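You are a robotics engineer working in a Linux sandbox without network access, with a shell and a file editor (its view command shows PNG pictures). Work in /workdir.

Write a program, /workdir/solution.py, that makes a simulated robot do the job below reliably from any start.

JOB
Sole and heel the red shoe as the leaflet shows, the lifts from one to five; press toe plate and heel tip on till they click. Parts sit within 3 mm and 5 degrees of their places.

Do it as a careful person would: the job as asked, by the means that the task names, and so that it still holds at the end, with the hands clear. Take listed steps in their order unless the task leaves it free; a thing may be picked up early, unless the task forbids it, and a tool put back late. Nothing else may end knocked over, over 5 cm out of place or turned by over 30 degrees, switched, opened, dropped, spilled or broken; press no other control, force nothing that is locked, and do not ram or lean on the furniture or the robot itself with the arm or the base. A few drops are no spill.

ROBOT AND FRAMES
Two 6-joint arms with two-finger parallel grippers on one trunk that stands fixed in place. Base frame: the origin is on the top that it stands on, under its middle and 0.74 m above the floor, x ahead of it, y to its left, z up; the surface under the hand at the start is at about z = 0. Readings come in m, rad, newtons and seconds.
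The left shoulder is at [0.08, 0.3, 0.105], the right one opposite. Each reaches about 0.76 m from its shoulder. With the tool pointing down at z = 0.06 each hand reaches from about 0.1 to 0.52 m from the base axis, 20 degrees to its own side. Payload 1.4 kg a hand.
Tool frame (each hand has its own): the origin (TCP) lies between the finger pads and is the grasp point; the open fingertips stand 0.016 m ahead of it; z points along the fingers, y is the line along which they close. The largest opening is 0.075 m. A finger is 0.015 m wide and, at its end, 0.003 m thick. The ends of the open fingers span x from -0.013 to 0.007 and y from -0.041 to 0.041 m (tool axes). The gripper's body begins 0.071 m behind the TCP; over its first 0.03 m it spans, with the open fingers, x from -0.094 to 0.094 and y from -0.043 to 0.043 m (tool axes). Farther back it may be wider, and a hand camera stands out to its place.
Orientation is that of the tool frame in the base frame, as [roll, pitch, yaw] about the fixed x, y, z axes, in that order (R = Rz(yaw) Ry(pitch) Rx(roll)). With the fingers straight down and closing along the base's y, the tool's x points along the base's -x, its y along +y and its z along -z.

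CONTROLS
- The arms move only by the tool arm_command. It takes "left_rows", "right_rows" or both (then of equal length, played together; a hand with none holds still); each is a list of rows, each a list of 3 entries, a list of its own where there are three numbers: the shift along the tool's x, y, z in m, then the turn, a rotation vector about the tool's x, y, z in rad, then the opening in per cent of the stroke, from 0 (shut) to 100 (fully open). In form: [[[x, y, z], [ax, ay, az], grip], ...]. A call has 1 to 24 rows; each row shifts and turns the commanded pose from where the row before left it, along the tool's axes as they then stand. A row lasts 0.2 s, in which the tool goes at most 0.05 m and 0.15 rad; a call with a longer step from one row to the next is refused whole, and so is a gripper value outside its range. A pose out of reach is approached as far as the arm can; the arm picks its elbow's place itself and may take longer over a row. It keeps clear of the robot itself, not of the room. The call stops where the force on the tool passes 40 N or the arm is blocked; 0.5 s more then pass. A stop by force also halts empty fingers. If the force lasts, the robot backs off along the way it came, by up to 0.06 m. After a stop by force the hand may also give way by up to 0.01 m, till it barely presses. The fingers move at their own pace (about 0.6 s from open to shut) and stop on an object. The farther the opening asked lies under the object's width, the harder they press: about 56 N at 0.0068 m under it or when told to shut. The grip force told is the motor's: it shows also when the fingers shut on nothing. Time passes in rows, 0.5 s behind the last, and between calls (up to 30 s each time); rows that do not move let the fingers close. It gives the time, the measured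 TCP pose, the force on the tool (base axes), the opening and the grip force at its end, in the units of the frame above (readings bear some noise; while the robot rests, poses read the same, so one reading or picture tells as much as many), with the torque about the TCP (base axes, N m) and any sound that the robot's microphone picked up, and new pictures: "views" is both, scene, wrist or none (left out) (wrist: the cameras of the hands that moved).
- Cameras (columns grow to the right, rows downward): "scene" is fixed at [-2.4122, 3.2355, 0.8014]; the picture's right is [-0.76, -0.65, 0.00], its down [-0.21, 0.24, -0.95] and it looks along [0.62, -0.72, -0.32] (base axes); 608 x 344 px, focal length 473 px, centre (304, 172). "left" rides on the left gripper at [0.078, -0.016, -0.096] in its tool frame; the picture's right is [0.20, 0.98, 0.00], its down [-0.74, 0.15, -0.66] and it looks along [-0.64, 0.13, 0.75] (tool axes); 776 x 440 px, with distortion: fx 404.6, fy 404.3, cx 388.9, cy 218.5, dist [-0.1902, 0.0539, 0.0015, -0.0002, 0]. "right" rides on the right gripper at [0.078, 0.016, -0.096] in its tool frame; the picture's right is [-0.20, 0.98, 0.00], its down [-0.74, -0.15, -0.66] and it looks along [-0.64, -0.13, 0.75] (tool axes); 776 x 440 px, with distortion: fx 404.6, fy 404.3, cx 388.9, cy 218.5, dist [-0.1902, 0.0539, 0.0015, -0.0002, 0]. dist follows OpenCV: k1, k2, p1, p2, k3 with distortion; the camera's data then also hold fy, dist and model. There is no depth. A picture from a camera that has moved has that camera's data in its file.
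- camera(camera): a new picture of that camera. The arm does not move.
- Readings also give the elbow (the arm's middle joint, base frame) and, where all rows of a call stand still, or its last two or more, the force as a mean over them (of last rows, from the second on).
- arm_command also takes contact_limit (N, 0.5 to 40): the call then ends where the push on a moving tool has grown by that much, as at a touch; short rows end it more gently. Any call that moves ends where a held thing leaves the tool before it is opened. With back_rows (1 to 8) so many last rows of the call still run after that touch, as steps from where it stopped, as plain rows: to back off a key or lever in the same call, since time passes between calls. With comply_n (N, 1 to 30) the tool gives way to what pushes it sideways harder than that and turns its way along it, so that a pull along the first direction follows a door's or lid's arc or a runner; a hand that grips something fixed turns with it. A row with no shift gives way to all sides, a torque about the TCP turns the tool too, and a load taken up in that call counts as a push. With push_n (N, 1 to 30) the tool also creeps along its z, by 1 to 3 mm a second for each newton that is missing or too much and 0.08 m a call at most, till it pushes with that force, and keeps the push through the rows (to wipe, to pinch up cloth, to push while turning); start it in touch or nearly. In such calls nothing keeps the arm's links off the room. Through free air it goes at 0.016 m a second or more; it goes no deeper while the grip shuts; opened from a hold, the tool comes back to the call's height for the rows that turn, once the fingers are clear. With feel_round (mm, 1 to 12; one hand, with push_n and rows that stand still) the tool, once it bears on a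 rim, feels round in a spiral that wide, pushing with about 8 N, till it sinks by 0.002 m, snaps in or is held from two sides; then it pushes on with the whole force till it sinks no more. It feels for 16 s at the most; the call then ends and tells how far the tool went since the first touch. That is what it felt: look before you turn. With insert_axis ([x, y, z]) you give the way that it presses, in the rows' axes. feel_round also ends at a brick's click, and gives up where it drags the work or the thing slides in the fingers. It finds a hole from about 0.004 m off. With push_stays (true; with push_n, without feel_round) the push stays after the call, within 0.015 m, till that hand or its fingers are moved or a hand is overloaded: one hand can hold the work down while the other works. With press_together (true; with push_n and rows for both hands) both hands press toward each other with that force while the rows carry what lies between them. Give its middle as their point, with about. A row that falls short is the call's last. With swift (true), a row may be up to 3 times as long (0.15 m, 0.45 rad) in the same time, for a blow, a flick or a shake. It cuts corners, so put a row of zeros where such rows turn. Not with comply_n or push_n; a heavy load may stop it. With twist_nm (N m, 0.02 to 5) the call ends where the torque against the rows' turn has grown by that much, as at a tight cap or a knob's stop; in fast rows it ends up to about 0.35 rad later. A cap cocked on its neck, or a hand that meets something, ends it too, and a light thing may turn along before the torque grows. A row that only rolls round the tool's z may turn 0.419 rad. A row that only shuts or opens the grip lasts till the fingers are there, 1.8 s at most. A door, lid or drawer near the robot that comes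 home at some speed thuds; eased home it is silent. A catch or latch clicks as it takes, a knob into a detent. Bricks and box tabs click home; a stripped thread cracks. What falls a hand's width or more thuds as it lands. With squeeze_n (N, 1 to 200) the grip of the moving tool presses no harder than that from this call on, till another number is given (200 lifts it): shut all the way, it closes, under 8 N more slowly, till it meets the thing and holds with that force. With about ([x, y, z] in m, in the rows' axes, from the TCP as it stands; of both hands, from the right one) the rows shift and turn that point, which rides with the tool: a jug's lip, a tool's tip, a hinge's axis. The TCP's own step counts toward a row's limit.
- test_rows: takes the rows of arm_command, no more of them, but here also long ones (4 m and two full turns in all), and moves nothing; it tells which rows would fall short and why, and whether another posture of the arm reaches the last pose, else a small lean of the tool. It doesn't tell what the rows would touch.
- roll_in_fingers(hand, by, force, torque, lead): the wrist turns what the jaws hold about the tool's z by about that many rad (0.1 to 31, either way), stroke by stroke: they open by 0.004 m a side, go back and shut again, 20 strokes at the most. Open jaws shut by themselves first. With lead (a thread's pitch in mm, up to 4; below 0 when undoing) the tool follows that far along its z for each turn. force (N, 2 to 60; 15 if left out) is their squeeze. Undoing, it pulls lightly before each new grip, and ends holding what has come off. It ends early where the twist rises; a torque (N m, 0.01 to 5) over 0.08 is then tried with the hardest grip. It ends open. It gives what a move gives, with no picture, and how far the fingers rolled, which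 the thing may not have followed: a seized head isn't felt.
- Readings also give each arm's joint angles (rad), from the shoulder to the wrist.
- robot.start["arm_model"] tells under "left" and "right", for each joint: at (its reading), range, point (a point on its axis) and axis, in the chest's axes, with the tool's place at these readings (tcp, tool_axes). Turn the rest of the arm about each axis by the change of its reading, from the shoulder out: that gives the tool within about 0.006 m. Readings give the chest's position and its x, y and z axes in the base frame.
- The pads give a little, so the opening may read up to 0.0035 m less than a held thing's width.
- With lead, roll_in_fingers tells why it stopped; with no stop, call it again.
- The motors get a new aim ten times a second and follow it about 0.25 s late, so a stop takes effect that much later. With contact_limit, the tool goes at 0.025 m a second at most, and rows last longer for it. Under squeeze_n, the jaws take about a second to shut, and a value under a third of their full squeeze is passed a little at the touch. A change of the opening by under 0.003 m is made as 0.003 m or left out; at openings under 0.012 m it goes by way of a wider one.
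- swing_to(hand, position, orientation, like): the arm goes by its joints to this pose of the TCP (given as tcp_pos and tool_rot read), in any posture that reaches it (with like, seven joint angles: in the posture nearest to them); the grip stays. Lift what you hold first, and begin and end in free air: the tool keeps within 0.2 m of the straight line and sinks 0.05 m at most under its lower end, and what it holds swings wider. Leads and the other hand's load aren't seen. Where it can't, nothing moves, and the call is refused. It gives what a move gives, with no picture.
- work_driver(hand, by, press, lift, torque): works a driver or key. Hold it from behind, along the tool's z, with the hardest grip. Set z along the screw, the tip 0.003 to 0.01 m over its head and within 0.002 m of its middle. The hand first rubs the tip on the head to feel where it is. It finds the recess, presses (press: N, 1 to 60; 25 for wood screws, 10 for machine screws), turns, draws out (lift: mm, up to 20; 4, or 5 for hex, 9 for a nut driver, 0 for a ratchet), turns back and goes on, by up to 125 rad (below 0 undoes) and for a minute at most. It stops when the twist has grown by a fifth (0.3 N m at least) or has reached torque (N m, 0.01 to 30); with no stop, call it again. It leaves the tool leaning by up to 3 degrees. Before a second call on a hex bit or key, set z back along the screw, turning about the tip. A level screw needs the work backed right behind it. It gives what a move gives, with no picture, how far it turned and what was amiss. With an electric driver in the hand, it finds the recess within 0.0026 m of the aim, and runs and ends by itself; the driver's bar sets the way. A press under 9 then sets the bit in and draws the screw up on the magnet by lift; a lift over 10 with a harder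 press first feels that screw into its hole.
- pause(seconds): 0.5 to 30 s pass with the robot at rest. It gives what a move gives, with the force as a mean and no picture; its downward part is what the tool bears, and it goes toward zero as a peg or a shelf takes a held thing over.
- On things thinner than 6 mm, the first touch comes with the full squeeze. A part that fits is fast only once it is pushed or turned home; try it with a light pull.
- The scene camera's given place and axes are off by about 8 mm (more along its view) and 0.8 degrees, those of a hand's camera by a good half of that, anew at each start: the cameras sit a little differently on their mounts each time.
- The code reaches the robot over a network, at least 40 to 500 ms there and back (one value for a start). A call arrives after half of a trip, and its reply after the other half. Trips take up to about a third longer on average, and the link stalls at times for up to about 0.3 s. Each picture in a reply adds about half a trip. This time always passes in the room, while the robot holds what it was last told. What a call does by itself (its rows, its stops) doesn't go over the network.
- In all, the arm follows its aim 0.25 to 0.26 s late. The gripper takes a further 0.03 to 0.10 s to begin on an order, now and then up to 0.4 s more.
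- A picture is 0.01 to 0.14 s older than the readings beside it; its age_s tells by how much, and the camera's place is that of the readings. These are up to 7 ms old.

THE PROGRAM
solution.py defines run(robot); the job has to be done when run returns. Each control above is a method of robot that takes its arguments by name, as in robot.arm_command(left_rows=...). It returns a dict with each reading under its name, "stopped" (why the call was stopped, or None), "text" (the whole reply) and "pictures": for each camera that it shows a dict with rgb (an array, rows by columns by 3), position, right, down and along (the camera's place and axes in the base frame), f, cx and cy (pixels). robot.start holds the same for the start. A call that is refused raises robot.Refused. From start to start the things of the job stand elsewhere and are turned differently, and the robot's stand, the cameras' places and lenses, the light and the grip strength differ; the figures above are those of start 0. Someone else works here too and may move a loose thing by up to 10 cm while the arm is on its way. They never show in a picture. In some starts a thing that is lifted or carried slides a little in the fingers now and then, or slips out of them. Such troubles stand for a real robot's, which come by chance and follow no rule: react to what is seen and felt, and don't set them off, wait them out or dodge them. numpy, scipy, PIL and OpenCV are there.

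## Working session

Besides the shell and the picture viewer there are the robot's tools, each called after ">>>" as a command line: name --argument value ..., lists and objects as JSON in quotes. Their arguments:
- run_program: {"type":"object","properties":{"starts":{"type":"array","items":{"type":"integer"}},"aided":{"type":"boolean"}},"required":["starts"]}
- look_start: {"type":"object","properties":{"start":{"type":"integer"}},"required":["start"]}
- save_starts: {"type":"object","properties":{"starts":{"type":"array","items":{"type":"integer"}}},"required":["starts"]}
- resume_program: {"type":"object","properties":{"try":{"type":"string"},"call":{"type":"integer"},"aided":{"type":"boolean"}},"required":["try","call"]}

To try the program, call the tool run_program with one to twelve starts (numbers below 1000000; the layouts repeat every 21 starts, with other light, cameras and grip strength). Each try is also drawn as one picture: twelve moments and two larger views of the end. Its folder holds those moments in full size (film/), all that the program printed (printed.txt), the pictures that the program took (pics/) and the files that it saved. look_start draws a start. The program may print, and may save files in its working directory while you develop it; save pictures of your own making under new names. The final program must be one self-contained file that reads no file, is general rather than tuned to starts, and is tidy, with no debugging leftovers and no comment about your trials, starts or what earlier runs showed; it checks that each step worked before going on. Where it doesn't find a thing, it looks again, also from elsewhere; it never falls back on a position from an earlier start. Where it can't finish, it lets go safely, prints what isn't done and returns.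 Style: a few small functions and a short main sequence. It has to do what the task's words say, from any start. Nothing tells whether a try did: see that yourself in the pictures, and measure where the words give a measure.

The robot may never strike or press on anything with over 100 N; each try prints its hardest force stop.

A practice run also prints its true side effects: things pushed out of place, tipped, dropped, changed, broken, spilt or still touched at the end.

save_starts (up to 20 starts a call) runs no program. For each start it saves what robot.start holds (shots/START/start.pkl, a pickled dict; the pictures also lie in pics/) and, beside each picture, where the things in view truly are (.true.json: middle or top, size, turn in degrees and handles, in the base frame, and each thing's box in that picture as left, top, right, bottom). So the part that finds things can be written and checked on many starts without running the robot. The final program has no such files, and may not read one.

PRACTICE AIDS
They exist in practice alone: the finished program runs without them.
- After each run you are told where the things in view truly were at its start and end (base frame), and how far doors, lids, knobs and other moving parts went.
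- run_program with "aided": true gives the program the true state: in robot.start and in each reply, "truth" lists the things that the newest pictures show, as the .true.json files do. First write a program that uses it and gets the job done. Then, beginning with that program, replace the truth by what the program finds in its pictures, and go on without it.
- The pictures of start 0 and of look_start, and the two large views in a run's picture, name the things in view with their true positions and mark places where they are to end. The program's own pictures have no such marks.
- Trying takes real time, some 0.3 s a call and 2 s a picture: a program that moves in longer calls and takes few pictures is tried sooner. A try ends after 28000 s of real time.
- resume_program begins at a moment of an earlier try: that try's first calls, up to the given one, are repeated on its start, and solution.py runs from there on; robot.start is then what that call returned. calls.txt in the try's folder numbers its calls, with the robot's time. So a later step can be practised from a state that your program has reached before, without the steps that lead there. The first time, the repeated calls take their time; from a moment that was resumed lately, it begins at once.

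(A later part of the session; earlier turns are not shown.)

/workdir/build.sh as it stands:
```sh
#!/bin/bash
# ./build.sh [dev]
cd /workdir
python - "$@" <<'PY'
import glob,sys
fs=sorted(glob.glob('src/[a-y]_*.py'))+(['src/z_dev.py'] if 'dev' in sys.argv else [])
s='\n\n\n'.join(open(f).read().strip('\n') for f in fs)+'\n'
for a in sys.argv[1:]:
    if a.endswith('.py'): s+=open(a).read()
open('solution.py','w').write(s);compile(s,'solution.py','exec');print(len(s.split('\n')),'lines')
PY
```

```bash
cd /workdir && cat src/g_job.py src/z_dev.py
```

```text
# ---------------------------------------------------------------- getting ready

def find_shoe(world):
    arm = world.left
    for pan in (0.4, 0.7, 0.1, 1.0, 0.55, -0.2):
        arm.swing(tucked(np.r_[pan, arm.at[1:5], pan]))
        if world.spot_shoe(arm):
            return
    raise Failed("the red shoe is not to be seen")


def calibrate(world):
    """Fit the cameras to the fingers, find the shoe and look at it from all sides that the work needs."""
    for arm in world.arms:
        for _ in range(3):
            travel(world, arm)
            if world.fit_fingers(arm):
                break
            arm.shift((0, 0, -0.03))
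        else:
            raise Failed(f"the {arm.hand} camera does not show the fingers")
    find_shoe(world)
    left, right = world.arms
    for along, yaw, distance in [(0.05, 90, 0.21), (0.13, 60, 0.2), (0.06, 20, 0.22), (0.07, 130, 0.2)]:
        if gaze(world, left, apply(world.shoe.pose, np.array([along, 0, 0.01])), heading(world.shoe.pose) + yaw * DEG, distance):
            world.look(left)
    for part, lean in (TOE_PLATE, 28), (LIFTS[0], 15), (SOLE, -18):
        travel(world, left, up(0.05) @ world.seat(part) @ part.grip(lean * DEG).pose)
        world.look(left)
    travel(world, left)
    for along, yaw, distance in [(0.14, 140, 0.23), (0.12, 110, 0.22), (0.15, 170, 0.21)]:
        if gaze(world, right, apply(world.shoe.pose, np.array([along, 0, 0.02])), heading(world.shoe.pose) + yaw * DEG, distance):
            world.look(right)
    travel(world, right)


# ---------------------------------------------------------------- finding and taking parts

def use(world, arm):
    """Rest the other arm, out of this one's way."""
    other = world.other(arm)
    if np.abs(other.q - resting(other)).max() > 0.1:
        travel(world, other)


OPEN_TABLE = (0.2, 0.1)
SURVEY = [(0.26, 0), (0.31, 20), (0.19, 25), (0.37, 28), (0.27, 55), (0.41, 8), (0.18, -10), (0.38, 55), (0.3, -28),
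          (0.17, 65), (0.3, 76), (0.2, -50)]


def outward(arm, point):
    return np.arctan2(*(point - arm.points[0])[1::-1])


def confirm(world, part, turns=(20, -20, 50, -50)):
    """Look at a part where it is expected, from a side where a mere drawing does not pass. Gives the arm that saw it."""
    mark = world.places[part]
    point = mark.pose[:3, 3]
    arm, yaw, distance = world.left, heading(world.shoe.pose) + 60 * DEG, 0.17
    if point[2] < 0.1:
        arm = world.nearer(point)[0]
        yaw, distance = outward(arm, point), 0.21
    use(world, arm)
    for turn in turns:
        if gaze(world, arm, point, yaw + turn * DEG, distance):
            fit = world.look(arm)[1].get(mark)
            if fit and fit.support > 0.6 and fit.weakest > 0.3 and fit.share > 0.5:
                return arm
    world.forget(part)
    return None


def seek(world, part):
    """Look around for a part, first where it was last. Gives the side of it that is seen."""
    hint = world.last.get(part.name, (world.right if part in HEEL_PARTS else world.left).points[0] + (0.26, 0, 0))
    stops = [(arm, arm.points[0] * (1, 1, 0) + reach * np.array([np.cos(pan), np.sin(pan), 0]), 0)
             for arm in world.arms for reach, pan in np.array(SURVEY) * (1, DEG)]
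    if part.name in world.last:
        stops += [(world.left, apply(world.shoe.pose, np.array([along, 0, 0.03])), 0) for along in (0.03, 0.15)]
        stops += [(world.nearer(hint)[0], hint * (1, 1, 0), turn) for turn in (25, -25)]
    stops.sort(key=lambda stop: norm((stop[1] - hint)[:2]))
    for arm, point, turn in stops + [(arm, point, 35) for arm, point, _ in stops]:
        use(world, arm)
        if gaze(world, arm, point, outward(arm, point) + turn * DEG, 0.26):
            votes = Counter()
            lost, side = part.name in world.last, world.spot(arm, part, votes)
            if side and (arm := confirm(world, side)) and lost:
                side = world.spot(arm, part, votes) or side
                confirm(world, side, (-35, 55, -10, 20))
            if side in world.places:
                world.lay_out(side)
                return side
    raise Failed(f"the {part.name} is not to be seen")


def ease(world, arm, part, T, width, ample=MM):
    """How freely the hand stands at T and comes down to it: over 0 it can, and at 1 there is ample room."""
    score = 1
    for height, give in (0, 0), (0.015, 0), (0.045, 0.3):
        if score > 0:
            score = min(score, (arm.margin(up(height) @ T) + give) / 0.07 - 1)
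    for height, wanted in (0.0025, MM), (0.015, ample), (0.03, ample), (0.045, ample):
        if score > 0:
            score = min(score, clearance(world, arm, up(height) @ T, width, part) / wanted)
    return score


def setting_grips(world, part):
    """The grips in which the left hand can set a part, the best first."""
    over = up(part.entry + 3 * MM) @ world.seat(part)
    return sorted((grip for grip in part.setting_grips() if world.left.margin(over @ grip.pose) > 0.07),
                  key=lambda grip: world.left.margin(over @ grip.pose) < 0.13)


def options(world, part):
    """Groups of grips with their arm, the best first, and whether the part can be set in them."""
    arms = world.nearer(world.places[part].pose[:3, 3])
    if arms[0] is world.left and part.side > 0:
        yield world.left, setting_grips(world, part), True
    ways = product(arms, (0, 7, -7, 13, -13, 20, -20), range(len(part.holds)), (0, np.pi))
    for arm, cant, hold, turn in sorted(ways, key=lambda way: way[2] and part.name == TOE_PLATE.name):
        yield arm, [part.grip(lean * DEG, cant * DEG, hold, turn) for lean in (15, 25, 5, -5, -15, 35, -25)], False


def choose_grip(world, part):
    """The arm, grip and opening to take a part with, and whether it can then be set without a new grip."""
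    rest = world.places[part].pose
    for arm, grips, direct in options(world, part):
        grips = [grip for grip in grips
                 if all(norm(log(inv(T) @ rest @ grip.pose) / spread(8, 9)) > 1 for T in world.blocked)]
        for gap in 12 * MM, 6 * MM:
            eases = [ease(world, arm, part, rest @ grip.pose, min(grip.width + gap, 0.075)) for grip in grips]
            for k in np.argsort(np.negative(eases), kind="stable"):
                T = rest @ grips[k].pose
                if eases[k] > 0 and arm.reaches(up(0.02) @ T, pose((-0.004, 0, -0.003)) @ T):
                    return arm, grips[k], min(grips[k].width + gap, 0.075), direct
    return None


def lift(world, arm):
    """Draw the hand straight up till it is clear."""
    T = arm.tool()
    height = next((h for h in (0.02, 0.035) if clearance(world, arm, up(h) @ T) > 0.004), 0.05)
    arm.go(up(height) @ T, gain=0)


def approach(world, arm, part, grip, opening):
    """Bring the open fingers down round a part, looking on the way. Where they bear on the table they ease off."""
    mark, raised = world.places[part], 0
    wide = min(clearance(world, arm, up(h) @ mark.pose @ grip.pose, 0.075, part) for h in (0.015, 0.045)) > 0.004
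    arm.open(0.075 if wide else opening)
    travel(world, arm, up(0.045) @ mark.pose @ grip.pose)
    for step, height in enumerate((0.015, 0.006, 0, 0, 0, 0, 0, 0)):
        if mark not in world.look(arm)[1]:
            world.forget(part)
            raise Missed(f"The {part.name} is not where it was.")
        T = mark.pose @ grip.pose
        if arm.force[2] > 7 and arm.tool()[2, 3] < T[2, 3] + 2 * MM:
            arm.press(1)
            raised = max(0, arm.tool()[2, 3] - T[2, 3])
        T = up(raised) @ T
        if np.abs(log(inv(arm.tool()) @ T) / spread((1.2, 1.2, 0.6), 1.5)).max() < max(1, step - 4):
            return
        if step == 1:
            arm.open(opening)
        if not arm.go(up(height) @ T, gain=0.7 if step else 1, contact_limit=12) and arm.tool()[2, 3] > T[2, 3] + 2.5 * MM:
            break
    world.blocked.append(T)
    raise Missed(f"Something is in the hand's way at the {part.name}.")


def shut(arm, part, T, grip):
    """Shut the fingers on a part at T; tell whether they hold it."""
    arm.open(0, squeeze_n=10 if part.black else 200)
    if abs(arm.width - grip.width) < 5 * MM:
        grasp = inv(arm.tool()) @ T
        arm.held, arm.span, arm.grasp = part, grip.width, pose((0, -(grasp @ grip.hold)[1, 3], 0)) @ grasp
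        arm.grasps = [arm.grasp]
    return arm.held is part


def pick(world, arm, part, grip, opening):
    """Take a part from where it lies."""
    use(world, arm)
    approach(world, arm, part, grip, opening)
    if not shut(arm, part, world.places[part].pose, grip):
        world.blocked.append(arm.tool())
        raise Missed(f"The fingers missed the {part.name}.")
    world.blocked, world.stock = [], [other for other in world.stock if other is not part]
    del world.places[part]
    lift(world, arm)
    world.look(arm)


def let_go(world, arm):
    """Open the fingers a little and draw them up; expect the part where it was."""
    part, T = arm.held, arm.tool() @ arm.grasp
    arm.held = None
    arm.open(arm.width + 8 * MM)
    lift(world, arm)
    arm.open(0.075)
    return T


def drags(world, part):
    """Shifts that take a part toward the open table or off what it leans on, and meet nothing; the best first."""
    T = world.places[part].pose
    outline = apply(up(0.003) @ T, part.shape.points[::4])
    tight = min(world.distances(outline, part).min(), 0) - MM
    shifts = [length * level((0, 0, 0), yaw * DEG)[:3, 0] for length, yaw in product((0.06, 0.03), range(0, 360, 20))]
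    shifts = [shift for shift in shifts
              if world.distances(np.vstack([outline + t * shift for t in np.arange(1, 7) / 6]), part).min() > tight]
    return sorted(shifts, key=lambda shift: norm((T[:3, 3] + shift)[:2] - OPEN_TABLE) - shift @ T[:3, 2])[:12]


def touches(world, part):
    """Poses, leaning this way and that, in which shut fingertips rest on top of a part."""
    T, rng = world.places[part].pose, np.random.default_rng(len(world.shots))
    inner, tips = apply(T @ up(-part.thick / 2), part.face), np.array(list(product((7, -3.8), (-2.8, 2.8), [16]))) * MM
    for _ in range(2500):
        column = np.average(rng.choice(inner, 2), 0, rng.random(2)) + np.outer(np.arange(-20, 60), (0, 0, MM))
        within = column[part.shape.distances(apply(inv(T), column)) < 0]
        if len(within):
            turn = pointing(rng.uniform(-np.pi, np.pi), 58 * DEG * rng.random() ** 0.6) @ level((0, 0, 0), rng.uniform(0, 6.3))
            yield pose(within[-1]) @ turn @ pose(-tips[apply(turn, tips)[:, 2].argmin()])


def choose_stroke(world, part):
    """The arm, the pose of its fingertips on the part and the shift for dragging it."""
    def fits(T):
        return arm.margin(T) > 0.07 and clearance(world, arm, up(0.004) @ T, 0, part) > spare

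    shifts, stroke = drags(world, part), None
    for spare in 2 * MM, -1.5 * MM:
        for T, arm in product(touches(world, part), world.arms):
            if shifts and norm(T[:3, 3] - arm.points[0]) < 0.57 and all(fits(T @ up(-back)) for back in (0, 0.025, 0.05)):
                for k, shift in enumerate(shifts):
                    way = [pose(shift / 2) @ T, pose(shift) @ T, pose(shift) @ T @ up(-0.04)]
                    if all(map(fits, way)) and arm.reaches(T @ up(-0.05), T, *way):
                        shifts, stroke = shifts[:k], (arm, T, shift)
                        break
        if stroke:
            return stroke
    raise Failed(f"the {part.name} lies out of reach")


def rake(world, part):
    """Drag a part that cannot be gripped where it lies, pressing on it lightly with shut fingertips."""
    (arm, T, shift), mark = choose_stroke(world, part), world.places[part]
    touch = inv(mark.pose) @ T
    use(world, arm)
    arm.open(0, squeeze_n=10)
    travel(world, arm, up(0.008) @ T @ up(-0.05))
    for back in 0.025, 0.005, 0:
        world.look(arm)
        arm.go(up(0.006) @ mark.pose @ touch @ up(-back), contact_limit=12)
    arm.press(5)
    arm.press(6, shift + 0.008 * unit(shift))
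    arm.go(up(0.015) @ arm.tool(), gain=0)
    arm.go(arm.tool() @ up(-0.04), gain=0)
    world.forget(part)
    world.last[part.name] = mark.pose[:3, 3] + shift
    travel(world, arm)
    arm.open(0.075)


def berths(world, lying):
    """Poses for a thing with these points on the bare table, from between the arms outward."""
    grid = product(np.arange(0.14, 0.42, 0.02), np.arange(-0.22, 0.56, 0.02))
    for place in sorted(grid, key=lambda place: norm(np.subtract(place, OPEN_TABLE))):
        if world.distances(np.array([[*place, 0.005]])) > 0.02:
            poses = [level((*place, 0), yaw) for yaw in np.arange(0, 360, 20) * DEG]
            yield from (T for T in poses if world.distances(apply(T, lying)).min() > 0.015)


def choose_berth(world, arm):
    """The tool's pose for laying the held part down where the left hand then takes it best."""
    part, grips = arm.held, (setting_grips(world, arm.held) or arm.held.setting_grips())[:2]
    tool = part.lying @ inv(arm.grasp)
    excess = max(0., np.pi - tilt(tool) - 33 * DEG)
    tool = pose(turn=excess * unit(np.cross([0, 0, 1], tool[:3, 2]))) @ tool
    points = apply(tool, np.r_[hand_points(round(arm.width, 3))[0], apply(arm.grasp, part.shape.points)])
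    tool, best, chosen = up(-points[:, 2].min()) @ tool, 0, None
    for k, T in enumerate(berths(world, apply(part.lying, part.shape.points[::4]))):
        score = ease(world, arm, part, T @ tool, arm.width + 8 * MM, 8 * MM)
        if score > best:
            taking = max(ease(world, world.left, part, T @ part.lying @ grip.pose, grip.width + 12 * MM, 8 * MM)
                         for grip in grips)
            score = min(score, max(taking, 0.01))
        if score > best and arm.reaches(up(0.04) @ T @ tool, T @ tool):
            best, chosen = score, T @ tool
        if best > max(1 - (k + 1) / 400, 0.01 * (k < 1000)):
            break
    if chosen is None:
        raise Failed(f"there is no room to lay the {part.name} down")
    return chosen


def set_down(world, arm):
    """Lay the held part on the table."""
    use(world, arm)
    part, T = arm.held, choose_berth(world, arm)
    travel(world, arm, up(0.04) @ T)
    world.look(arm)
    arm.go(up(0.008) @ T, gain=1)
    arm.shift((0, 0, -0.016), pace=0.002, contact_limit=5)
    world.place(part, let_go(world, arm))
    world.look(arm)


def choose_meeting(world, giver, taker):
    """The giver's pose for holding its part up between the arms, and the taker's grip on the part's other side."""
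    part, tool = giver.held.other, inv(giver.grasp @ giver.held.overturned())
    grips = [part.grip(lean * DEG, 0, hold, turn) for lean, hold, turn in product((5, 20), range(len(part.holds)), (0, np.pi))]
    grips = [grip for grip in grips if finger_shape(giver.width).distances(
        apply(inv(tool) @ up(-0.004) @ grip.pose, hand_points(round(grip.width, 3))[0])).min() > 0.005]
    places = [level((0.25, 0, 0.28), yaw * DEG) @ pose(turn=(-np.sign(taker.points[0, 1]) * np.pi / 2, 0, 0))
< truncated lines 318-369 >
...s(world, part, arm.tool() @ arm.grasp @ inv(aim))
        if (beside < 0.6 * MM and over < 1.3 * MM) or arm.force[2] > 15:
            break
    return miss(world, part, arm.tool() @ arm.grasp)


def thread(world, part):
    """Get the held part on to its pins, trying a little to each side if it stops on them; press it on if it clicks."""
    presses = 0
    for x, y in np.array([(0, 0), (0, 0), (0, 1), (0, -1), (1, 0), (-1, 0), (0, 2), (0, -2)]) * 0.8 * MM:
        align(world, part, pose((x, y, part.entry + 0.002)), 7)
        _, height, _ = align(world, part, pose((x, y, part.entry - 0.004)), 1, gain=0.3, pace=0.002)
        if height < part.entry - (1.2 if part.clicks else 2.2) * MM:
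            if not part.clicks or click(world.left):
                return True
            presses += 1
        align(world, part, up(part.entry + 0.006), 1, gain=0.3)
        if presses == 2:
            break
    return False


def click(arm):
    """Press down ever harder till a click is heard, then ease off; tell whether there was one."""
    arm.heard = ""
    for force in 14, 22, 30:
        if "snap" not in arm.heard:
            arm.press(force)
    arm.press(2)
    return "snap" in arm.heard


def lower(world, part):
    """Lower the held part the rest of the way, anew while it is seen to stop on a rim; then take the load off the hand."""
    for attempt in range(3):
        hover = up(part.rim + (2 + attempt) * MM)
        align(world, part, hover, 1, gain=0.3, pace=0.004, contact_limit=12)
        if part not in LIFTS:
            align(world, part, hover, 3, contact_limit=12)
        beside, _, over = align(world, part, up(part.rim / 4), 1, gain=0.3, pace=0.002)
        if part in LIFTS or over < 0.75 * part.rim or beside < (0.7 + 0.15 * attempt) * MM:
            break
    for _ in range(4):
        if world.left.force[2] > 8:
            world.left.shift((0, 0, MM))


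def insert(world, part):
    """Bring the held part over its seat, lower it on to it and let it go; tell whether it is home."""
    arm = world.left
    travel(world, arm, up(part.entry + 0.018) @ world.seat(part) @ inv(arm.grasp))
    world.look(arm)
    align(world, part, up(part.entry + 0.006), 1, gain=1)
    if part is HEEL_TIP:
        arm.open(0, squeeze_n=200)
        world.look(arm)
    if part is not CORK and not thread(world, part):
        set_down(world, arm)
        world.forget(part)
        return False
    if not part.clicks:
        lower(world, part)
    let_go(world, arm)
    return inspect(world, part) or part.clicks or nudge(world, part)


def inspect(world, part):
    """Tell whether a part that was just let go sits in its seat; if not, expect it where it seems to be."""
    arm = world.left
    view = world.snap(arm)
    whole = Shape().add(world.shoe.shape, np.eye(4)).add(part.shape, part.seat)
    fit = view.track(whole, inv(arm.camera()) @ world.shoe.pose, 2 * world.doubt(arm, world.shoe))
    if fit.support > 0.55:
        world.note(arm, {world.shoe: fit})
    fit, _ = view.check(part.shape, inv(arm.camera()) @ world.seat(part), spread((0.5, 0.5, 0.3), (0.3, 0.3, 1)), spread(2, 4))
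    world.place(part, arm.camera() @ fit.pose, 3)
    return fit.support > 0.55 and seated(world, part)


def seated(world, part):
    beside, _, over = miss(world, part, world.places[part].pose)
    return beside < 2 * MM and over < 1.5 * MM


def sweep(world, part, hold):
    """Close the fingers gently over the hollow, so that a part which hangs on its rim drops in."""
    arm, rim = world.left, up(part.rim) @ world.seat(part)
    grips = [part.grip(lean * DEG, 0, hold, turn) for lean, turn in product((15, -15, 25, -25), (0, np.pi))]
    grip = max(grips, key=lambda grip: ease(world, arm, part, rim @ grip.pose, grip.width + 12 * MM))
    del world.places[part]
    travel(world, arm, up(0.025) @ rim @ grip.pose)
    arm.open(grip.width + 12 * MM)
    for height in 0.008, 0.002, 0, 0:
        world.look(arm)
        arm.go(up(height) @ rim @ grip.pose, pace=0.003, contact_limit=8)
    arm.open(grip.width - 5 * MM, squeeze_n=10)
    arm.open(grip.width + 8 * MM)
    lift(world, arm)
    arm.open(0.075)


def nudge(world, part):
    """Work a part that lies askew on the rim of its hollow into it; tell whether it is home."""
    for hold in (1, 0) if part in (SHANK, CORK) else ():
        beside, _, over = miss(world, part, world.places[part].pose)
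        if beside > 5 * MM or over > 7 * MM:
            break
        sweep(world, part, hold)
        if inspect(world, part):
            return True
    return False


def locate(world, part):
    """The side of a part that lies up, once it has been seen where it is."""
    for side in part, part.other:
        if side in world.places and confirm(world, side):
            return side
    return seek(world, part)


def advance(world, part):
    """Find the part and take the next step with it; tell whether it is home."""
    side = locate(world, part)
    if side is part and ((seated(world, part) and not part.clicks) or nudge(world, part)):
        return True
    choice = choose_grip(world, side)
    if not choice:
        rake(world, side)
        return False
    arm, grip, opening, direct = choice
    pick(world, arm, side, grip, opening)
    if direct:
        return insert(world, part)
    set_down(world, arm if side is part else turn_over(world, arm))
    return False


def recover(world):
    """After a miss or a slip: lay down what is still held, note where to look for the rest, and get the hands clear."""
    for arm in world.arms:
        if arm.held and arm.width > 2 * MM:
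            arm.grasps, arm.span = [], arm.width
            with suppress(Failed):
                set_down(world, arm)
        if arm.held:
            world.last[arm.held.name], arm.held = (arm.tool() @ arm.grasp)[:3, 3], None
        if clearance(world, arm, arm.tool()) < 0.012:
            if not arm.opening:
                arm.open(arm.width + 8 * MM)
            lift(world, arm)
        arm.open(0.075)


def fit_part(world, part):
    for _ in range(12):
        try:
            if advance(world, part):
                return world.join(part)
        except Missed as trouble:
            print(trouble)
            recover(world)
    raise Failed(f"the {part.name} could not be set")


def run(robot):
    world = World(robot)
    try:
        calibrate(world)
        locate(world, LIFTS[0])
        for part in PARTS:
            fit_part(world, part)
    except (Failed, robot.Refused) as trouble:
        print(f"Stopped: {trouble}. Not done: {', '.join(part.name for part in world.loose)}.")
    with suppress(Failed, robot.Refused):
        recover(world)
        for arm in world.arms:
            travel(world, arm)
# ================================================================ development only
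import pickle as _pickle, time as _time, traceback as _tb
np.set_printoptions(precision=2, suppress=True, linewidth=220)
def _sh():
    x = _D.world.shoe.pose[0, 3]
    return level([min((.3414, .2914, .3164, .3664, .3914), key=lambda v: abs(v - x)), .2072, .1187], -90 * DEG)
_D = SimpleNamespace(n=0, log=[], truth={}, t0=_time.process_time(), save=True, rt=0, loud=False, inject=0, rng=None, moving=False, drops=0)
def _inject(kw):
    key = next(k for k in kw if k.endswith('_rows')); rows = kw[key]
    if _D.moving and rows[0][2] == 0 and _D.moving.held and _D.drops > 0 and _D.rng.random() < _D.inject:
        k = int(_D.rng.integers(1, len(rows) + 1)); z = [0, 0, 0]; _D.drops -= 1
        kw[key] = rows[:min(k, 20)] + [r[:2] + [100] for r in rows[min(k, 20):][:1]] + [[z, z, 100], [z, z, 0]]
        _say('INJECT', _D.moving.held.name, k, len(rows))
def _md(v): return np.r_[v[:3] / MM, v[3:] / DEG].round(1)
def _tpart(x):
    n = x['name']
    if n == 'heel lift': return LIFTS[int(np.argmin(np.abs(np.array([.05, .048, .046, .043, .041]) - x['size'][1])))]
    return {'cork filler': CORK, 'leather sole': SOLE, 'rubber heel tip': HEEL_TIP, 'shank': SHANK, 'toe plate': TOE_PLATE}.get(n)
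def _say(*a):
    s = f"[{_D.n} {_D.rt:.0f}s] " + ' '.join(map(str, a))
    with open('log.txt', 'a') as h: h.write(s + '\n')
    if _D.loud: print(s)
def print(*a, _p=print):
    _p(*a)
    if not _D.loud:
        with open('log.txt', 'a') as h: h.write('>>>> ' + ' '.join(map(str, a)) + '\n')
class _Robot:
    def __init__(s, r): s.r = r; s.start = r.start; s.Refused = r.Refused; _D.log.append(('start', {}, r.start))
    def __getattr__(s, name):
        def call(**kw):
            if name == 'arm_command' and _D.inject: _inject(kw)
            rep = getattr(s.r, name)(**kw); _D.n += 1; _D.rt = rep.get('time', _D.rt)
            keep = {k: v for k, v in rep.items() if k != 'pictures'}
            keep['pictures'] = {c: {k: v for k, v in p.items() if k != 'rgb'} for c, p in rep.get('pictures', {}).items()}
            _D.log.append((name, kw, keep))
            if rep.get('truth'): _D.truth = {_tpart(x): x for x in rep['truth'] if _tpart(x)}
            odd = [l for l in rep['text'].split('\n') if not l.startswith(('stopped in', 'time', 'left_', 'right_', 'chest', 'left joints', 'right joints', 'truth', 'stops so far', 'head pan')) and 'joints allow' not in l and 'hardest press' not in l]
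            if name not in ('camera', 'test_rows') and (odd or rep['stopped']): _say('   !!', str(rep['stopped'])[:75], odd)
            return rep
        return call
def _overlay(view, items, name):
    if not _D.save: return
    im = view.rgb.astype(np.uint8)[:, :, ::-1].copy()
    for shape, T, B in items:
        keep = view.blockers; view.blockers = [b for b in keep if b[0] is not shape]
        p, n = view.edges(shape, T, B); view.blockers = keep
        if not len(p): continue
        uv = project(apply(T, p)); d, f = view.measure(uv, n, 2)
        for u, dd, ff in zip(uv, d, f):
            cv2.circle(im, tuple(np.rint(u * 16).astype(int)), 10, (0, 255, 0) if ff * np.exp(-(dd / 1.2) ** 2) > .3 else (255, 0, 255), -1, cv2.LINE_AA, 4)
    cv2.imwrite(f'o{_D.n:03d}.jpg', im, [cv2.IMWRITE_JPEG_QUALITY, 88])
def _name(world, m): return 'shoe' if m is world.shoe else next((p.name.replace(' ', '')[:5] + '~' * (p.side < 0) for p, k in world.places.items() if k is m), '?')
_look, _held, _note = World.look, World.fit_held, World.note
def _look2(world, arm):
    _D.world = world; view, fits = _look(world, arm); eye = inv(arm.camera())
    items = [(m.shape, f.pose, []) for m, f in fits.items()] + ([(arm.held.shape, inv(arm.mount) @ arm.grasp, [])] if arm.held else [])
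    _overlay(view, items, '')
    s = ' '.join(f"{_name(world, m)}:{f.support:.2f}/{f.weakest:.1f}/{f.share:.1f}" for m, f in fits.items())
    extra = ''
    if arm.held:
        p = arm.held; e = log(inv(world.shoe.pose @ p.seat) @ arm.tool() @ arm.grasp)
        if norm(e[:3]) < .07 and p.side > 0:
            extra = f" seat {_md(e)}"
            if p in _D.truth: extra += f" T{_terr(p)}"
    _say('  look', arm.hand[0], s, 'loc', _md(log(arm.local))[:3], 'F', arm.force, extra)
    return view, fits
def _terr(p):
    _SH = _sh(); x = _D.truth[p]; P = apply(_SH @ p.seat, p.shape.points); m = (P.min(0) + P.max(0)) / 2; d = _SH[:3, :3].T @ (np.array(x['centre']) - m)
    return f"{(d / MM).round(1)} yaw {x['yaw'] + 90:.0f} tilt {x.get('tilt')}"
def _held2(world, view, arm):
    g = arm.grasp; p = arm.held
    try: _held(world, view, arm)
    except Missed:
        _overlay(view, [(p.shape, inv(arm.mount) @ g, [])], ''); _say('  held LOST width', arm.width); raise
    view.blockers.pop(); f = view.refine(p.shape, inv(arm.mount) @ arm.grasp, spread(.01, .01), reaches=(2,)); view.blockers.append((p.shape, f.pose))
    d = _md(log(inv(g) @ arm.grasp))
    if np.abs(d).max() > .25 or f.support < .6: _say(f'  held {f.support:.2f}/{f.share:.1f} moved', d, 'w', arm.width)
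World.look, World.fit_held = _look2, _held2
class _P(_pickle.Pickler):
    def persistent_id(s, o):
        if isinstance(o, _Robot): return ('robot', 0)
        if isinstance(o, Part): return ('part', (PARTS + [p.other for p in PARTS]).index(o))
        if isinstance(o, type) and globals().get(o.__name__) is o: return ('cls', o.__name__)
def _snap(world, f):
    with open(f, 'wb') as h: _P(h, 4).dump(world)
def _load(robot, data):
    import io
    class U(_pickle.Unpickler):
        def persistent_load(s, k): return robot if k[0] == 'robot' else (PARTS + [p.other for p in PARTS])[k[1]] if k[0] == 'part' else globals()[k[1]]
    w = U(io.BytesIO(data)).load()
    if not hasattr(w, 'stock'): w.stock = [p for p in w.loose if p in w.places]
    return w
def _trace(name, show=None):
    f = globals()[name]
    def g(world, *a, **k):
        if name in ('insert', 'pick', 'fit_part') and _D.save: _snap(world, f'state_{_D.n}_{name}.pkl')
        _say(name, *[getattr(x, 'name', getattr(x, 'hand', '')) + '~' * (getattr(x, 'side', 1) < 0) for x in a])
        r = f(world, *a, **k)
        if show: show(world, a, r)
        return r
    globals()[name] = g
def _ins(world, a, r):
    p = a[0]
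    _say('  inspected', p.name, r, _md(log(inv(world.seat(p)) @ world.places[p].pose)), _terr(p) if p in _D.truth else '')
for _n in 'calibrate fit_part seek pick set_down turn_over insert let_go recover rake'.split(): _trace(_n)
for _n in 'confirm thread lower sweep advance'.split(): _trace(_n, lambda w, a, r, n=_n: _say('  ', n, '->', r))
_trace('inspect', _ins)
_trace('choose_berth', lambda w, a, r: _say('  berth', _md(log(r @ a[0].grasp))))
_trace('choose_grip', lambda w, a, r: _say('  NO GRIP', _md(log(w.places[a[0]].pose))) if not r else _say('  grip', r[0].hand, 'tilt', round(180 - tilt(r[1].pose) / DEG), _md(log(r[1].hold)), r[2:], 'at', _md(log(w.places[a[0]].pose))))
_trace('choose_stroke', lambda w, a, r: _say('  stroke', r[0].hand, 'tilt', round(180 - tilt(r[1]) / DEG), r[1][:3, 3], r[2]))
_check = View.check
def _check2(view, shape, T, tight, wide, *a):
    fit, moved = _check(view, shape, T, tight, wide, *a)
    _D.fit = fit
    if moved or not view.blockers[0][0] or fit.support < .6 or _D.insp: _say(f'    check {fit.support:.2f}/{fit.share:.1f}', moved, _md(log(inv(T) @ fit.pose)))
    if _D.insp: _overlay(view, [(shape, fit.pose, [])], '')
    return fit, moved
View.check = _check2
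_D.insp = False
_inspect = inspect
def inspect(world, part):
    _D.insp = True
    try: return _inspect(world, part)
    finally: _D.insp = False
_swing = Arm.swing
def _swing2(arm, *a, **k):
    _D.moving = arm
    try: return _swing(arm, *a, **k)
    finally: _D.moving = False
Arm.swing = _swing2
_seek = seek
def seek(world, part):
    r = _seek(world, part); x = _D.truth.get(part, {})
    _say('  FOUND', part.name, r.side, _md(log(world.places[r].pose)), 'truth', x.get('centre'), x.get('tilt'))
    return r
_run = run
def run(robot):
    try: _run(_Robot(robot))
    except Exception: _tb.print_exc(); print(_tb.format_exc())
    finally:
        print('cpu', round(_time.process_time() - _D.t0))
        if _D.save: _pickle.dump(_D.log, open('log.pkl', 'wb'))
```

```bash
cd /workdir && sed -n 312,372p src/g_job.py; ./build.sh dev; df -h /workdir | tail -1
```

```text
    """The giver's pose for holding its part up between the arms, and the taker's grip on the part's other side."""
    part, tool = giver.held.other, inv(giver.grasp @ giver.held.overturned())
    grips = [part.grip(lean * DEG, 0, hold, turn) for lean, hold, turn in product((5, 20), range(len(part.holds)), (0, np.pi))]
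    grips = [grip for grip in grips if finger_shape(giver.width).distances(
        apply(inv(tool) @ up(-0.004) @ grip.pose, hand_points(round(grip.width, 3))[0])).min() > 0.005]
    places = [level((0.25, 0, 0.28), yaw * DEG) @ pose(turn=(-np.sign(taker.points[0, 1]) * np.pi / 2, 0, 0))
              @ pose(turn=(0, 0, roll * DEG)) for yaw, roll in product((0, -20, 20), range(0, 360, 20))]
    places = [T for T in places if giver.margin(T @ tool) > 0.1 and clearance(world, giver, T @ tool) > 0.01]
    choices = [(min(giver.margin(T @ tool), taker.margin(T @ grip.pose), taker.margin(T @ up(0.06) @ grip.pose)), T, grip)
               for T, grip in product(places, grips) if clearance(world, taker, T @ grip.pose) > 0.01]
    margin, T, grip = max(choices, key=lambda choice: choice[0], default=(0, None, None))
    if margin < 0.1:
        raise Missed(f"The hands cannot pass the {part.name} in this grip.")
    return T @ tool, grip


def turn_over(world, giver):
    """Pass the held part to the other hand, which takes it from its other side. Gives that arm."""
    taker, part = world.other(giver), giver.held.other
    T, grip = choose_meeting(world, giver, taker)
    travel(world, giver, T)
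    world.place(part, giver.tool() @ giver.grasp @ giver.held.overturned(), 3, 2)
    mark = world.places[part]
    away = 0.06 * mark.pose[:3, 2]
    try:
        travel(world, taker, pose(away) @ mark.pose @ grip.pose)
        for height in 0.025, 0.008, -0.002, -0.002:
            world.look(taker)
            taker.go(mark.pose @ up(height) @ grip.pose, contact_limit=10)
    finally:
        del world.places[part]
    if not shut(taker, part, mark.pose, grip):
        taker.open(0.075)
        taker.shift(away)
        raise Missed(f"The fingers missed the {part.name}.")
    giver.held = None
    giver.open(0.075)
    giver.shift(-away)
    taker.shift(away)
    return taker


# ---------------------------------------------------------------- setting parts

def miss(world, part, T):
    """How far a part at T lies beside its seat, how far over it at its pins, and how far over or under it anywhere."""
    points = np.r_[part.pins[:2], part.face]
    off = apply(inv(world.seat(part)) @ T, points) - points
    return norm(off[:, :2], axis=1).max(), off[:2, 2].max(), np.abs(off[:, 2]).max()


def align(world, part, aim, turns, **options):
    """Bring the held part to a pose relative to its seat, looking after each move; tell how it misses the seat."""
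    arm = world.left
    for _ in range(turns):
        arm.go(world.seat(part) @ aim @ inv(arm.grasp), **options)
        world.look(arm)
        beside, _, over = miss(world, part, arm.tool() @ arm.grasp @ inv(aim))
        if (beside < 0.6 * MM and over < 1.3 * MM) or arm.force[2] > 15:
            break
    return miss(world, part, arm.tool() @ arm.grasp)
1815 lines
/dev/vda        252G   11G   71G  13% /
```

>>> run_program --starts '[71,72,73,74,75,76,77,78]' --aided true

```text
start 71: the program ran to its end; ended at 975 s after 704 calls; force stops 0; side effects: none; picture: runs/040_start71/film.png
truly, at the start (base frame, m): shank middle [0.316, 0.48, 0.039], turned -95.0 degrees; cork filler middle [0.308, 0.374, 0.022], turned -95.0 degrees; leather sole middle [0.42, 0.419, 0.04], turned -95.0 degrees; heel lift middle [0.36, -0.153, 0.023], turned -78.0 degrees; heel lift middle [0.258, -0.081, 0.023], turned -78.0 degrees; heel lift middle [0.425, -0.047, 0.023], turned -78.0 degrees; heel lift middle [0.342, -0.065, 0.023], turned -78.0 degrees; rubber heel tip middle [0.444, -0.139, 0.023], turned -78.0 degrees; parts board middle [0.361, 0.424, 0.027], turned -95.0 degrees; leaflet middle [0.61, 0.225, 0.133], turned -88.0 degrees; parts board middle [0.351, -0.112, 0.01], turned -78.0 degrees
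truly, at the end (base frame, m): leather sole middle [0.339, 0.115, 0.139], turned -90.0 degrees; heel lift middle [0.341, 0.2, 0.127], turned -90.0 degrees; heel lift middle [0.341, 0.198, 0.133], turned -90.0 degrees; heel lift middle [0.341, 0.198, 0.139], turned -90.0 degrees; heel lift middle [0.341, 0.197, 0.145], turned -90.0 degrees; heel lift middle [0.341, 0.197, 0.151], turned -90.0 degrees; rubber heel tip middle [0.341, 0.196, 0.158], turned -89.0 degrees; parts board middle [0.361, 0.424, 0.027], turned -95.0 degrees; parts board middle [0.351, -0.112, 0.01], turned -78.0 degrees; leaflet middle [0.61, 0.225, 0.133], turned -88.0 degrees
The heel tip is not where it was.
cpu 148

start 72: the program ran to its end; ended at 869 s after 655 calls; force stops 0; side effects: none; picture: runs/040_start72/film.png
truly, at the start (base frame, m): shank middle [0.328, 0.467, 0.039], turned -95.0 degrees; cork filler middle [0.319, 0.361, 0.022], turned -95.0 degrees; leather sole middle [0.432, 0.405, 0.04], turned -95.0 degrees; heel lift middle [0.368, -0.203, 0.023], turned -75.0 degrees; heel lift middle [0.426, -0.093, 0.023], turned -75.0 degrees; rubber heel tip middle [0.451, -0.184, 0.023], turned -75.0 degrees; parts board middle [0.373, 0.41, 0.027], turned -95.0 degrees; parts board middle [0.357, -0.163, 0.01], turned -75.0 degrees; leaflet middle [0.62, 0.254, 0.133], turned -90.0 degrees
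truly, at the end (base frame, m): leather sole middle [0.339, 0.115, 0.139], turned -90.0 degrees; heel lift middle [0.341, 0.199, 0.127], turned -90.0 degrees; heel lift middle [0.341, 0.199, 0.133], turned -90.0 degrees; heel lift middle [0.341, 0.198, 0.139], turned -90.0 degrees; heel lift middle [0.341, 0.197, 0.145], turned -90.0 degrees; heel lift middle [0.341, 0.197, 0.151], turned -90.0 degrees; rubber heel tip middle [0.341, 0.196, 0.158], turned -89.0 degrees; parts board middle [0.373, 0.41, 0.027], turned -95.0 degrees; parts board middle [0.357, -0.163, 0.01], turned -75.0 degrees; leaflet middle [0.62, 0.254, 0.133], turned -90.0 degrees
cpu 105

start 73: the program ran to its end; ended at 1185 s after 709 calls; force stops 0; side effects: none; picture: runs/040_start73/film.png
truly, at the start (base frame, m): cork filler middle [0.223, 0.303, 0.022], turned -89.0 degrees; leather sole middle [0.33, 0.358, 0.04], turned -89.0 degrees; heel lift middle [0.165, -0.1, 0.023], turned -98.0 degrees; heel lift middle [0.333, -0.123, 0.023], turned -98.0 degrees; heel lift middle [0.152, -0.193, 0.023], turned -98.0 degrees; heel lift middle [0.249, -0.113, 0.023], turned -98.0 degrees; parts board middle [0.271, 0.358, 0.027], turned -89.0 degrees; leaflet middle [0.563, 0.151, 0.133], turned -89.0 degrees; parts board middle [0.242, -0.161, 0.01], turned -98.0 degrees
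truly, at the end (base frame, m): leather sole middle [0.289, 0.115, 0.139], turned -90.0 degrees; heel lift middle [0.291, 0.199, 0.127], turned -90.0 degrees; heel lift middle [0.291, 0.199, 0.133], turned -90.0 degrees; heel lift middle [0.291, 0.198, 0.139], turned -90.0 degrees; heel lift middle [0.291, 0.197, 0.145], turned -90.0 degrees; heel lift middle [0.291, 0.197, 0.151], turned -91.0 degrees; toe plate middle [0.286, 0.014, 0.16], turned -90.0 degrees; rubber heel tip middle [0.291, 0.196, 0.158], turned -90.0 degrees; parts board middle [0.271, 0.358, 0.027], turned -89.0 degrees; parts board middle [0.242, -0.161, 0.01], turned -98.0 degrees; leaflet middle [0.563, 0.151, 0.133], turned -89.0 degrees
The fingers missed the toe plate.
cpu 194

start 74: the program ran to its end; ended at 856 s after 634 calls; force stops 0; side effects: none; picture: runs/040_start74/film.png
truly, at the start (base frame, m): leather sole middle [0.385, 0.421, 0.04], turned -82.0 degrees; heel lift middle [0.234, -0.179, 0.023], turned -101.0 degrees; parts board middle [0.326, 0.413, 0.027], turned -82.0 degrees; leaflet middle [0.609, 0.173, 0.133], turned -90.0 degrees; parts board middle [0.242, -0.139, 0.01], turned -101.0 degrees
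truly, at the end (base frame, m): leather sole middle [0.339, 0.115, 0.139], turned -90.0 degrees; heel lift middle [0.341, 0.2, 0.127], turned -90.0 degrees; heel lift middle [0.341, 0.199, 0.133], turned -90.0 degrees; heel lift middle [0.341, 0.198, 0.139], turned -90.0 degrees; heel lift middle [0.341, 0.198, 0.145], turned -90.0 degrees; heel lift middle [0.341, 0.197, 0.151], turned -90.0 degrees; rubber heel tip middle [0.341, 0.196, 0.158], turned -90.0 degrees; parts board middle [0.326, 0.413, 0.027], turned -82.0 degrees; parts board middle [0.242, -0.139, 0.01], turned -101.0 degrees; leaflet middle [0.609, 0.173, 0.133], turned -90.0 degrees
The lift 4 is not where it was.
cpu 160

start 75: the program ran to its end; ended at 776 s after 624 calls; force stops 0; side effects: none; picture: runs/040_start75/film.png
truly, at the start (base frame, m): leather sole middle [0.342, 0.417, 0.04], turned -100.0 degrees; heel lift middle [0.436, -0.186, 0.023], turned -72.0 degrees; heel lift middle [0.49, -0.074, 0.023], turned -72.0 degrees; heel lift middle [0.356, -0.214, 0.023], turned -72.0 degrees; heel lift middle [0.409, -0.101, 0.023], turned -72.0 degrees; rubber heel tip middle [0.518, -0.164, 0.023], turned -72.0 degrees; leaflet middle [0.558, 0.222, 0.133], turned -96.0 degrees; parts board middle [0.284, 0.427, 0.027], turned -100.0 degrees; parts board middle [0.424, -0.147, 0.01], turned -72.0 degrees
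truly, at the end (base frame, m): leather sole middle [0.339, 0.115, 0.139], turned -90.0 degrees; heel lift middle [0.341, 0.199, 0.127], turned -90.0 degrees; heel lift middle [0.341, 0.199, 0.133], turned -90.0 degrees; heel lift middle [0.341, 0.198, 0.139], turned -90.0 degrees; heel lift middle [0.341, 0.197, 0.145], turned -90.0 degrees; heel lift middle [0.341, 0.197, 0.151], turned -90.0 degrees; rubber heel tip middle [0.341, 0.196, 0.158], turned -88.0 degrees; parts board middle [0.284, 0.427, 0.027], turned -100.0 degrees; parts board middle [0.424, -0.147, 0.01], turned -72.0 degrees; leaflet middle [0.558, 0.222, 0.133], turned -96.0 degrees
cpu 116

start 76: the program ran to its end; ended at 985 s after 637 calls; force stops 0; side effects: none; picture: runs/040_start76/film.png
truly, at the start (base frame, m): cork filler middle [0.315, 0.312, 0.022], turned -62.0 degrees; leather sole middle [0.384, 0.41, 0.04], turned -62.0 degrees; heel lift middle [0.227, -0.194, 0.023], turned -92.0 degrees; heel lift middle [0.146, -0.1, 0.023], turned -92.0 degrees; heel lift middle [0.316, -0.107, 0.023], turned -92.0 degrees; heel lift middle [0.142, -0.193, 0.023], turned -92.0 degrees; heel lift middle [0.231, -0.105, 0.023], turned -92.0 degrees; toe plate middle [0.344, 0.259, 0.022], turned -62.0 degrees; parts board middle [0.332, 0.382, 0.027], turned -62.0 degrees; leaflet middle [0.622, 0.236, 0.133], turned -88.0 degrees; parts board middle [0.229, -0.153, 0.01], turned -92.0 degrees
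truly, at the end (base frame, m): leather sole middle [0.339, 0.115, 0.139], turned -90.0 degrees; heel lift middle [0.341, 0.2, 0.127], turned -90.0 degrees; heel lift middle [0.341, 0.198, 0.133], turned -90.0 degrees; heel lift middle [0.341, 0.199, 0.139], turned -90.0 degrees; heel lift middle [0.341, 0.198, 0.145], turned -90.0 degrees; heel lift middle [0.341, 0.197, 0.151], turned -89.0 degrees; rubber heel tip middle [0.341, 0.196, 0.158], turned -90.0 degrees; parts board middle [0.332, 0.382, 0.027], turned -62.0 degrees; parts board middle [0.229, -0.153, 0.01], turned -92.0 degrees; leaflet middle [0.622, 0.236, 0.133], turned -88.0 degrees
The lift 1 is not where it was.
cpu 145

start 77: the program ran to its end; ended at 1013 s after 655 calls; force stops 0; side effects: none; picture: runs/040_start77/film.png
truly, at the start (base frame, m): cork filler middle [0.303, 0.314, 0.022], turned -69.0 degrees; leather sole middle [0.385, 0.402, 0.04], turned -69.0 degrees; heel lift middle [0.368, -0.198, 0.023], turned -101.0 degrees; heel lift middle [0.302, -0.092, 0.023], turned -101.0 degrees; heel lift middle [0.469, -0.125, 0.023], turned -101.0 degrees; heel lift middle [0.385, -0.11, 0.023], turned -101.0 degrees; rubber heel tip middle [0.451, -0.217, 0.023], turned -101.0 degrees; parts board middle [0.33, 0.381, 0.027], turned -69.0 degrees; parts board middle [0.376, -0.157, 0.01], turned -101.0 degrees; leaflet middle [0.614, 0.186, 0.133], turned -88.0 degrees
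truly, at the end (base frame, m): leather sole middle [0.339, 0.115, 0.139], turned -90.0 degrees; heel lift middle [0.341, 0.2, 0.127], turned -90.0 degrees; heel lift middle [0.341, 0.199, 0.133], turned -90.0 degrees; heel lift middle [0.341, 0.198, 0.139], turned -90.0 degrees; heel lift middle [0.341, 0.198, 0.145], turned -90.0 degrees; heel lift middle [0.341, 0.197, 0.151], turned -90.0 degrees; toe plate middle [0.336, 0.014, 0.16], turned -90.0 degrees; rubber heel tip middle [0.341, 0.196, 0.158], turned -90.0 degrees; parts board middle [0.33, 0.381, 0.027], turned -69.0 degrees; parts board middle [0.376, -0.157, 0.01], turned -101.0 degrees; leaflet middle [0.614, 0.186, 0.133], turned -88.0 degrees
cpu 116

start 78: the program ran to its end; ended at 828 s after 678 calls; force stops 0; side effects: none; picture: runs/040_start78/film.png
truly, at the start (base frame, m): cork filler middle [0.251, 0.295, 0.022], turned -83.0 degrees; leather sole middle [0.351, 0.362, 0.04], turned -83.0 degrees; heel lift middle [0.347, -0.151, 0.023], turned -101.0 degrees; heel lift middle [0.28, -0.045, 0.023], turned -101.0 degrees; heel lift middle [0.447, -0.077, 0.023], turned -101.0 degrees; heel lift middle [0.263, -0.137, 0.023], turned -101.0 degrees; heel lift middle [0.363, -0.063, 0.023], turned -101.0 degrees; rubber heel tip middle [0.43, -0.169, 0.023], turned -101.0 degrees; parts board middle [0.293, 0.355, 0.027], turned -83.0 degrees; leaflet middle [0.564, 0.243, 0.133], turned -83.0 degrees; parts board middle [0.354, -0.11, 0.01], turned -101.0 degrees
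truly, at the end (base frame, m): leather sole middle [0.339, 0.115, 0.139], turned -90.0 degrees; heel lift middle [0.341, 0.199, 0.127], turned -90.0 degrees; heel lift middle [0.341, 0.198, 0.133], turned -90.0 degrees; heel lift middle [0.341, 0.198, 0.139], turned -90.0 degrees; heel lift middle [0.341, 0.198, 0.145], turned -90.0 degrees; heel lift middle [0.341, 0.197, 0.151], turned -89.0 degrees; toe plate middle [0.336, 0.014, 0.16], turned -90.0 degrees; rubber heel tip middle [0.341, 0.196, 0.158], turned -90.0 degrees; parts board middle [0.293, 0.355, 0.027], turned -83.0 degrees; parts board middle [0.354, -0.11, 0.01], turned -101.0 degrees; leaflet middle [0.564, 0.243, 0.133], turned -83.0 degrees
cpu 124
```

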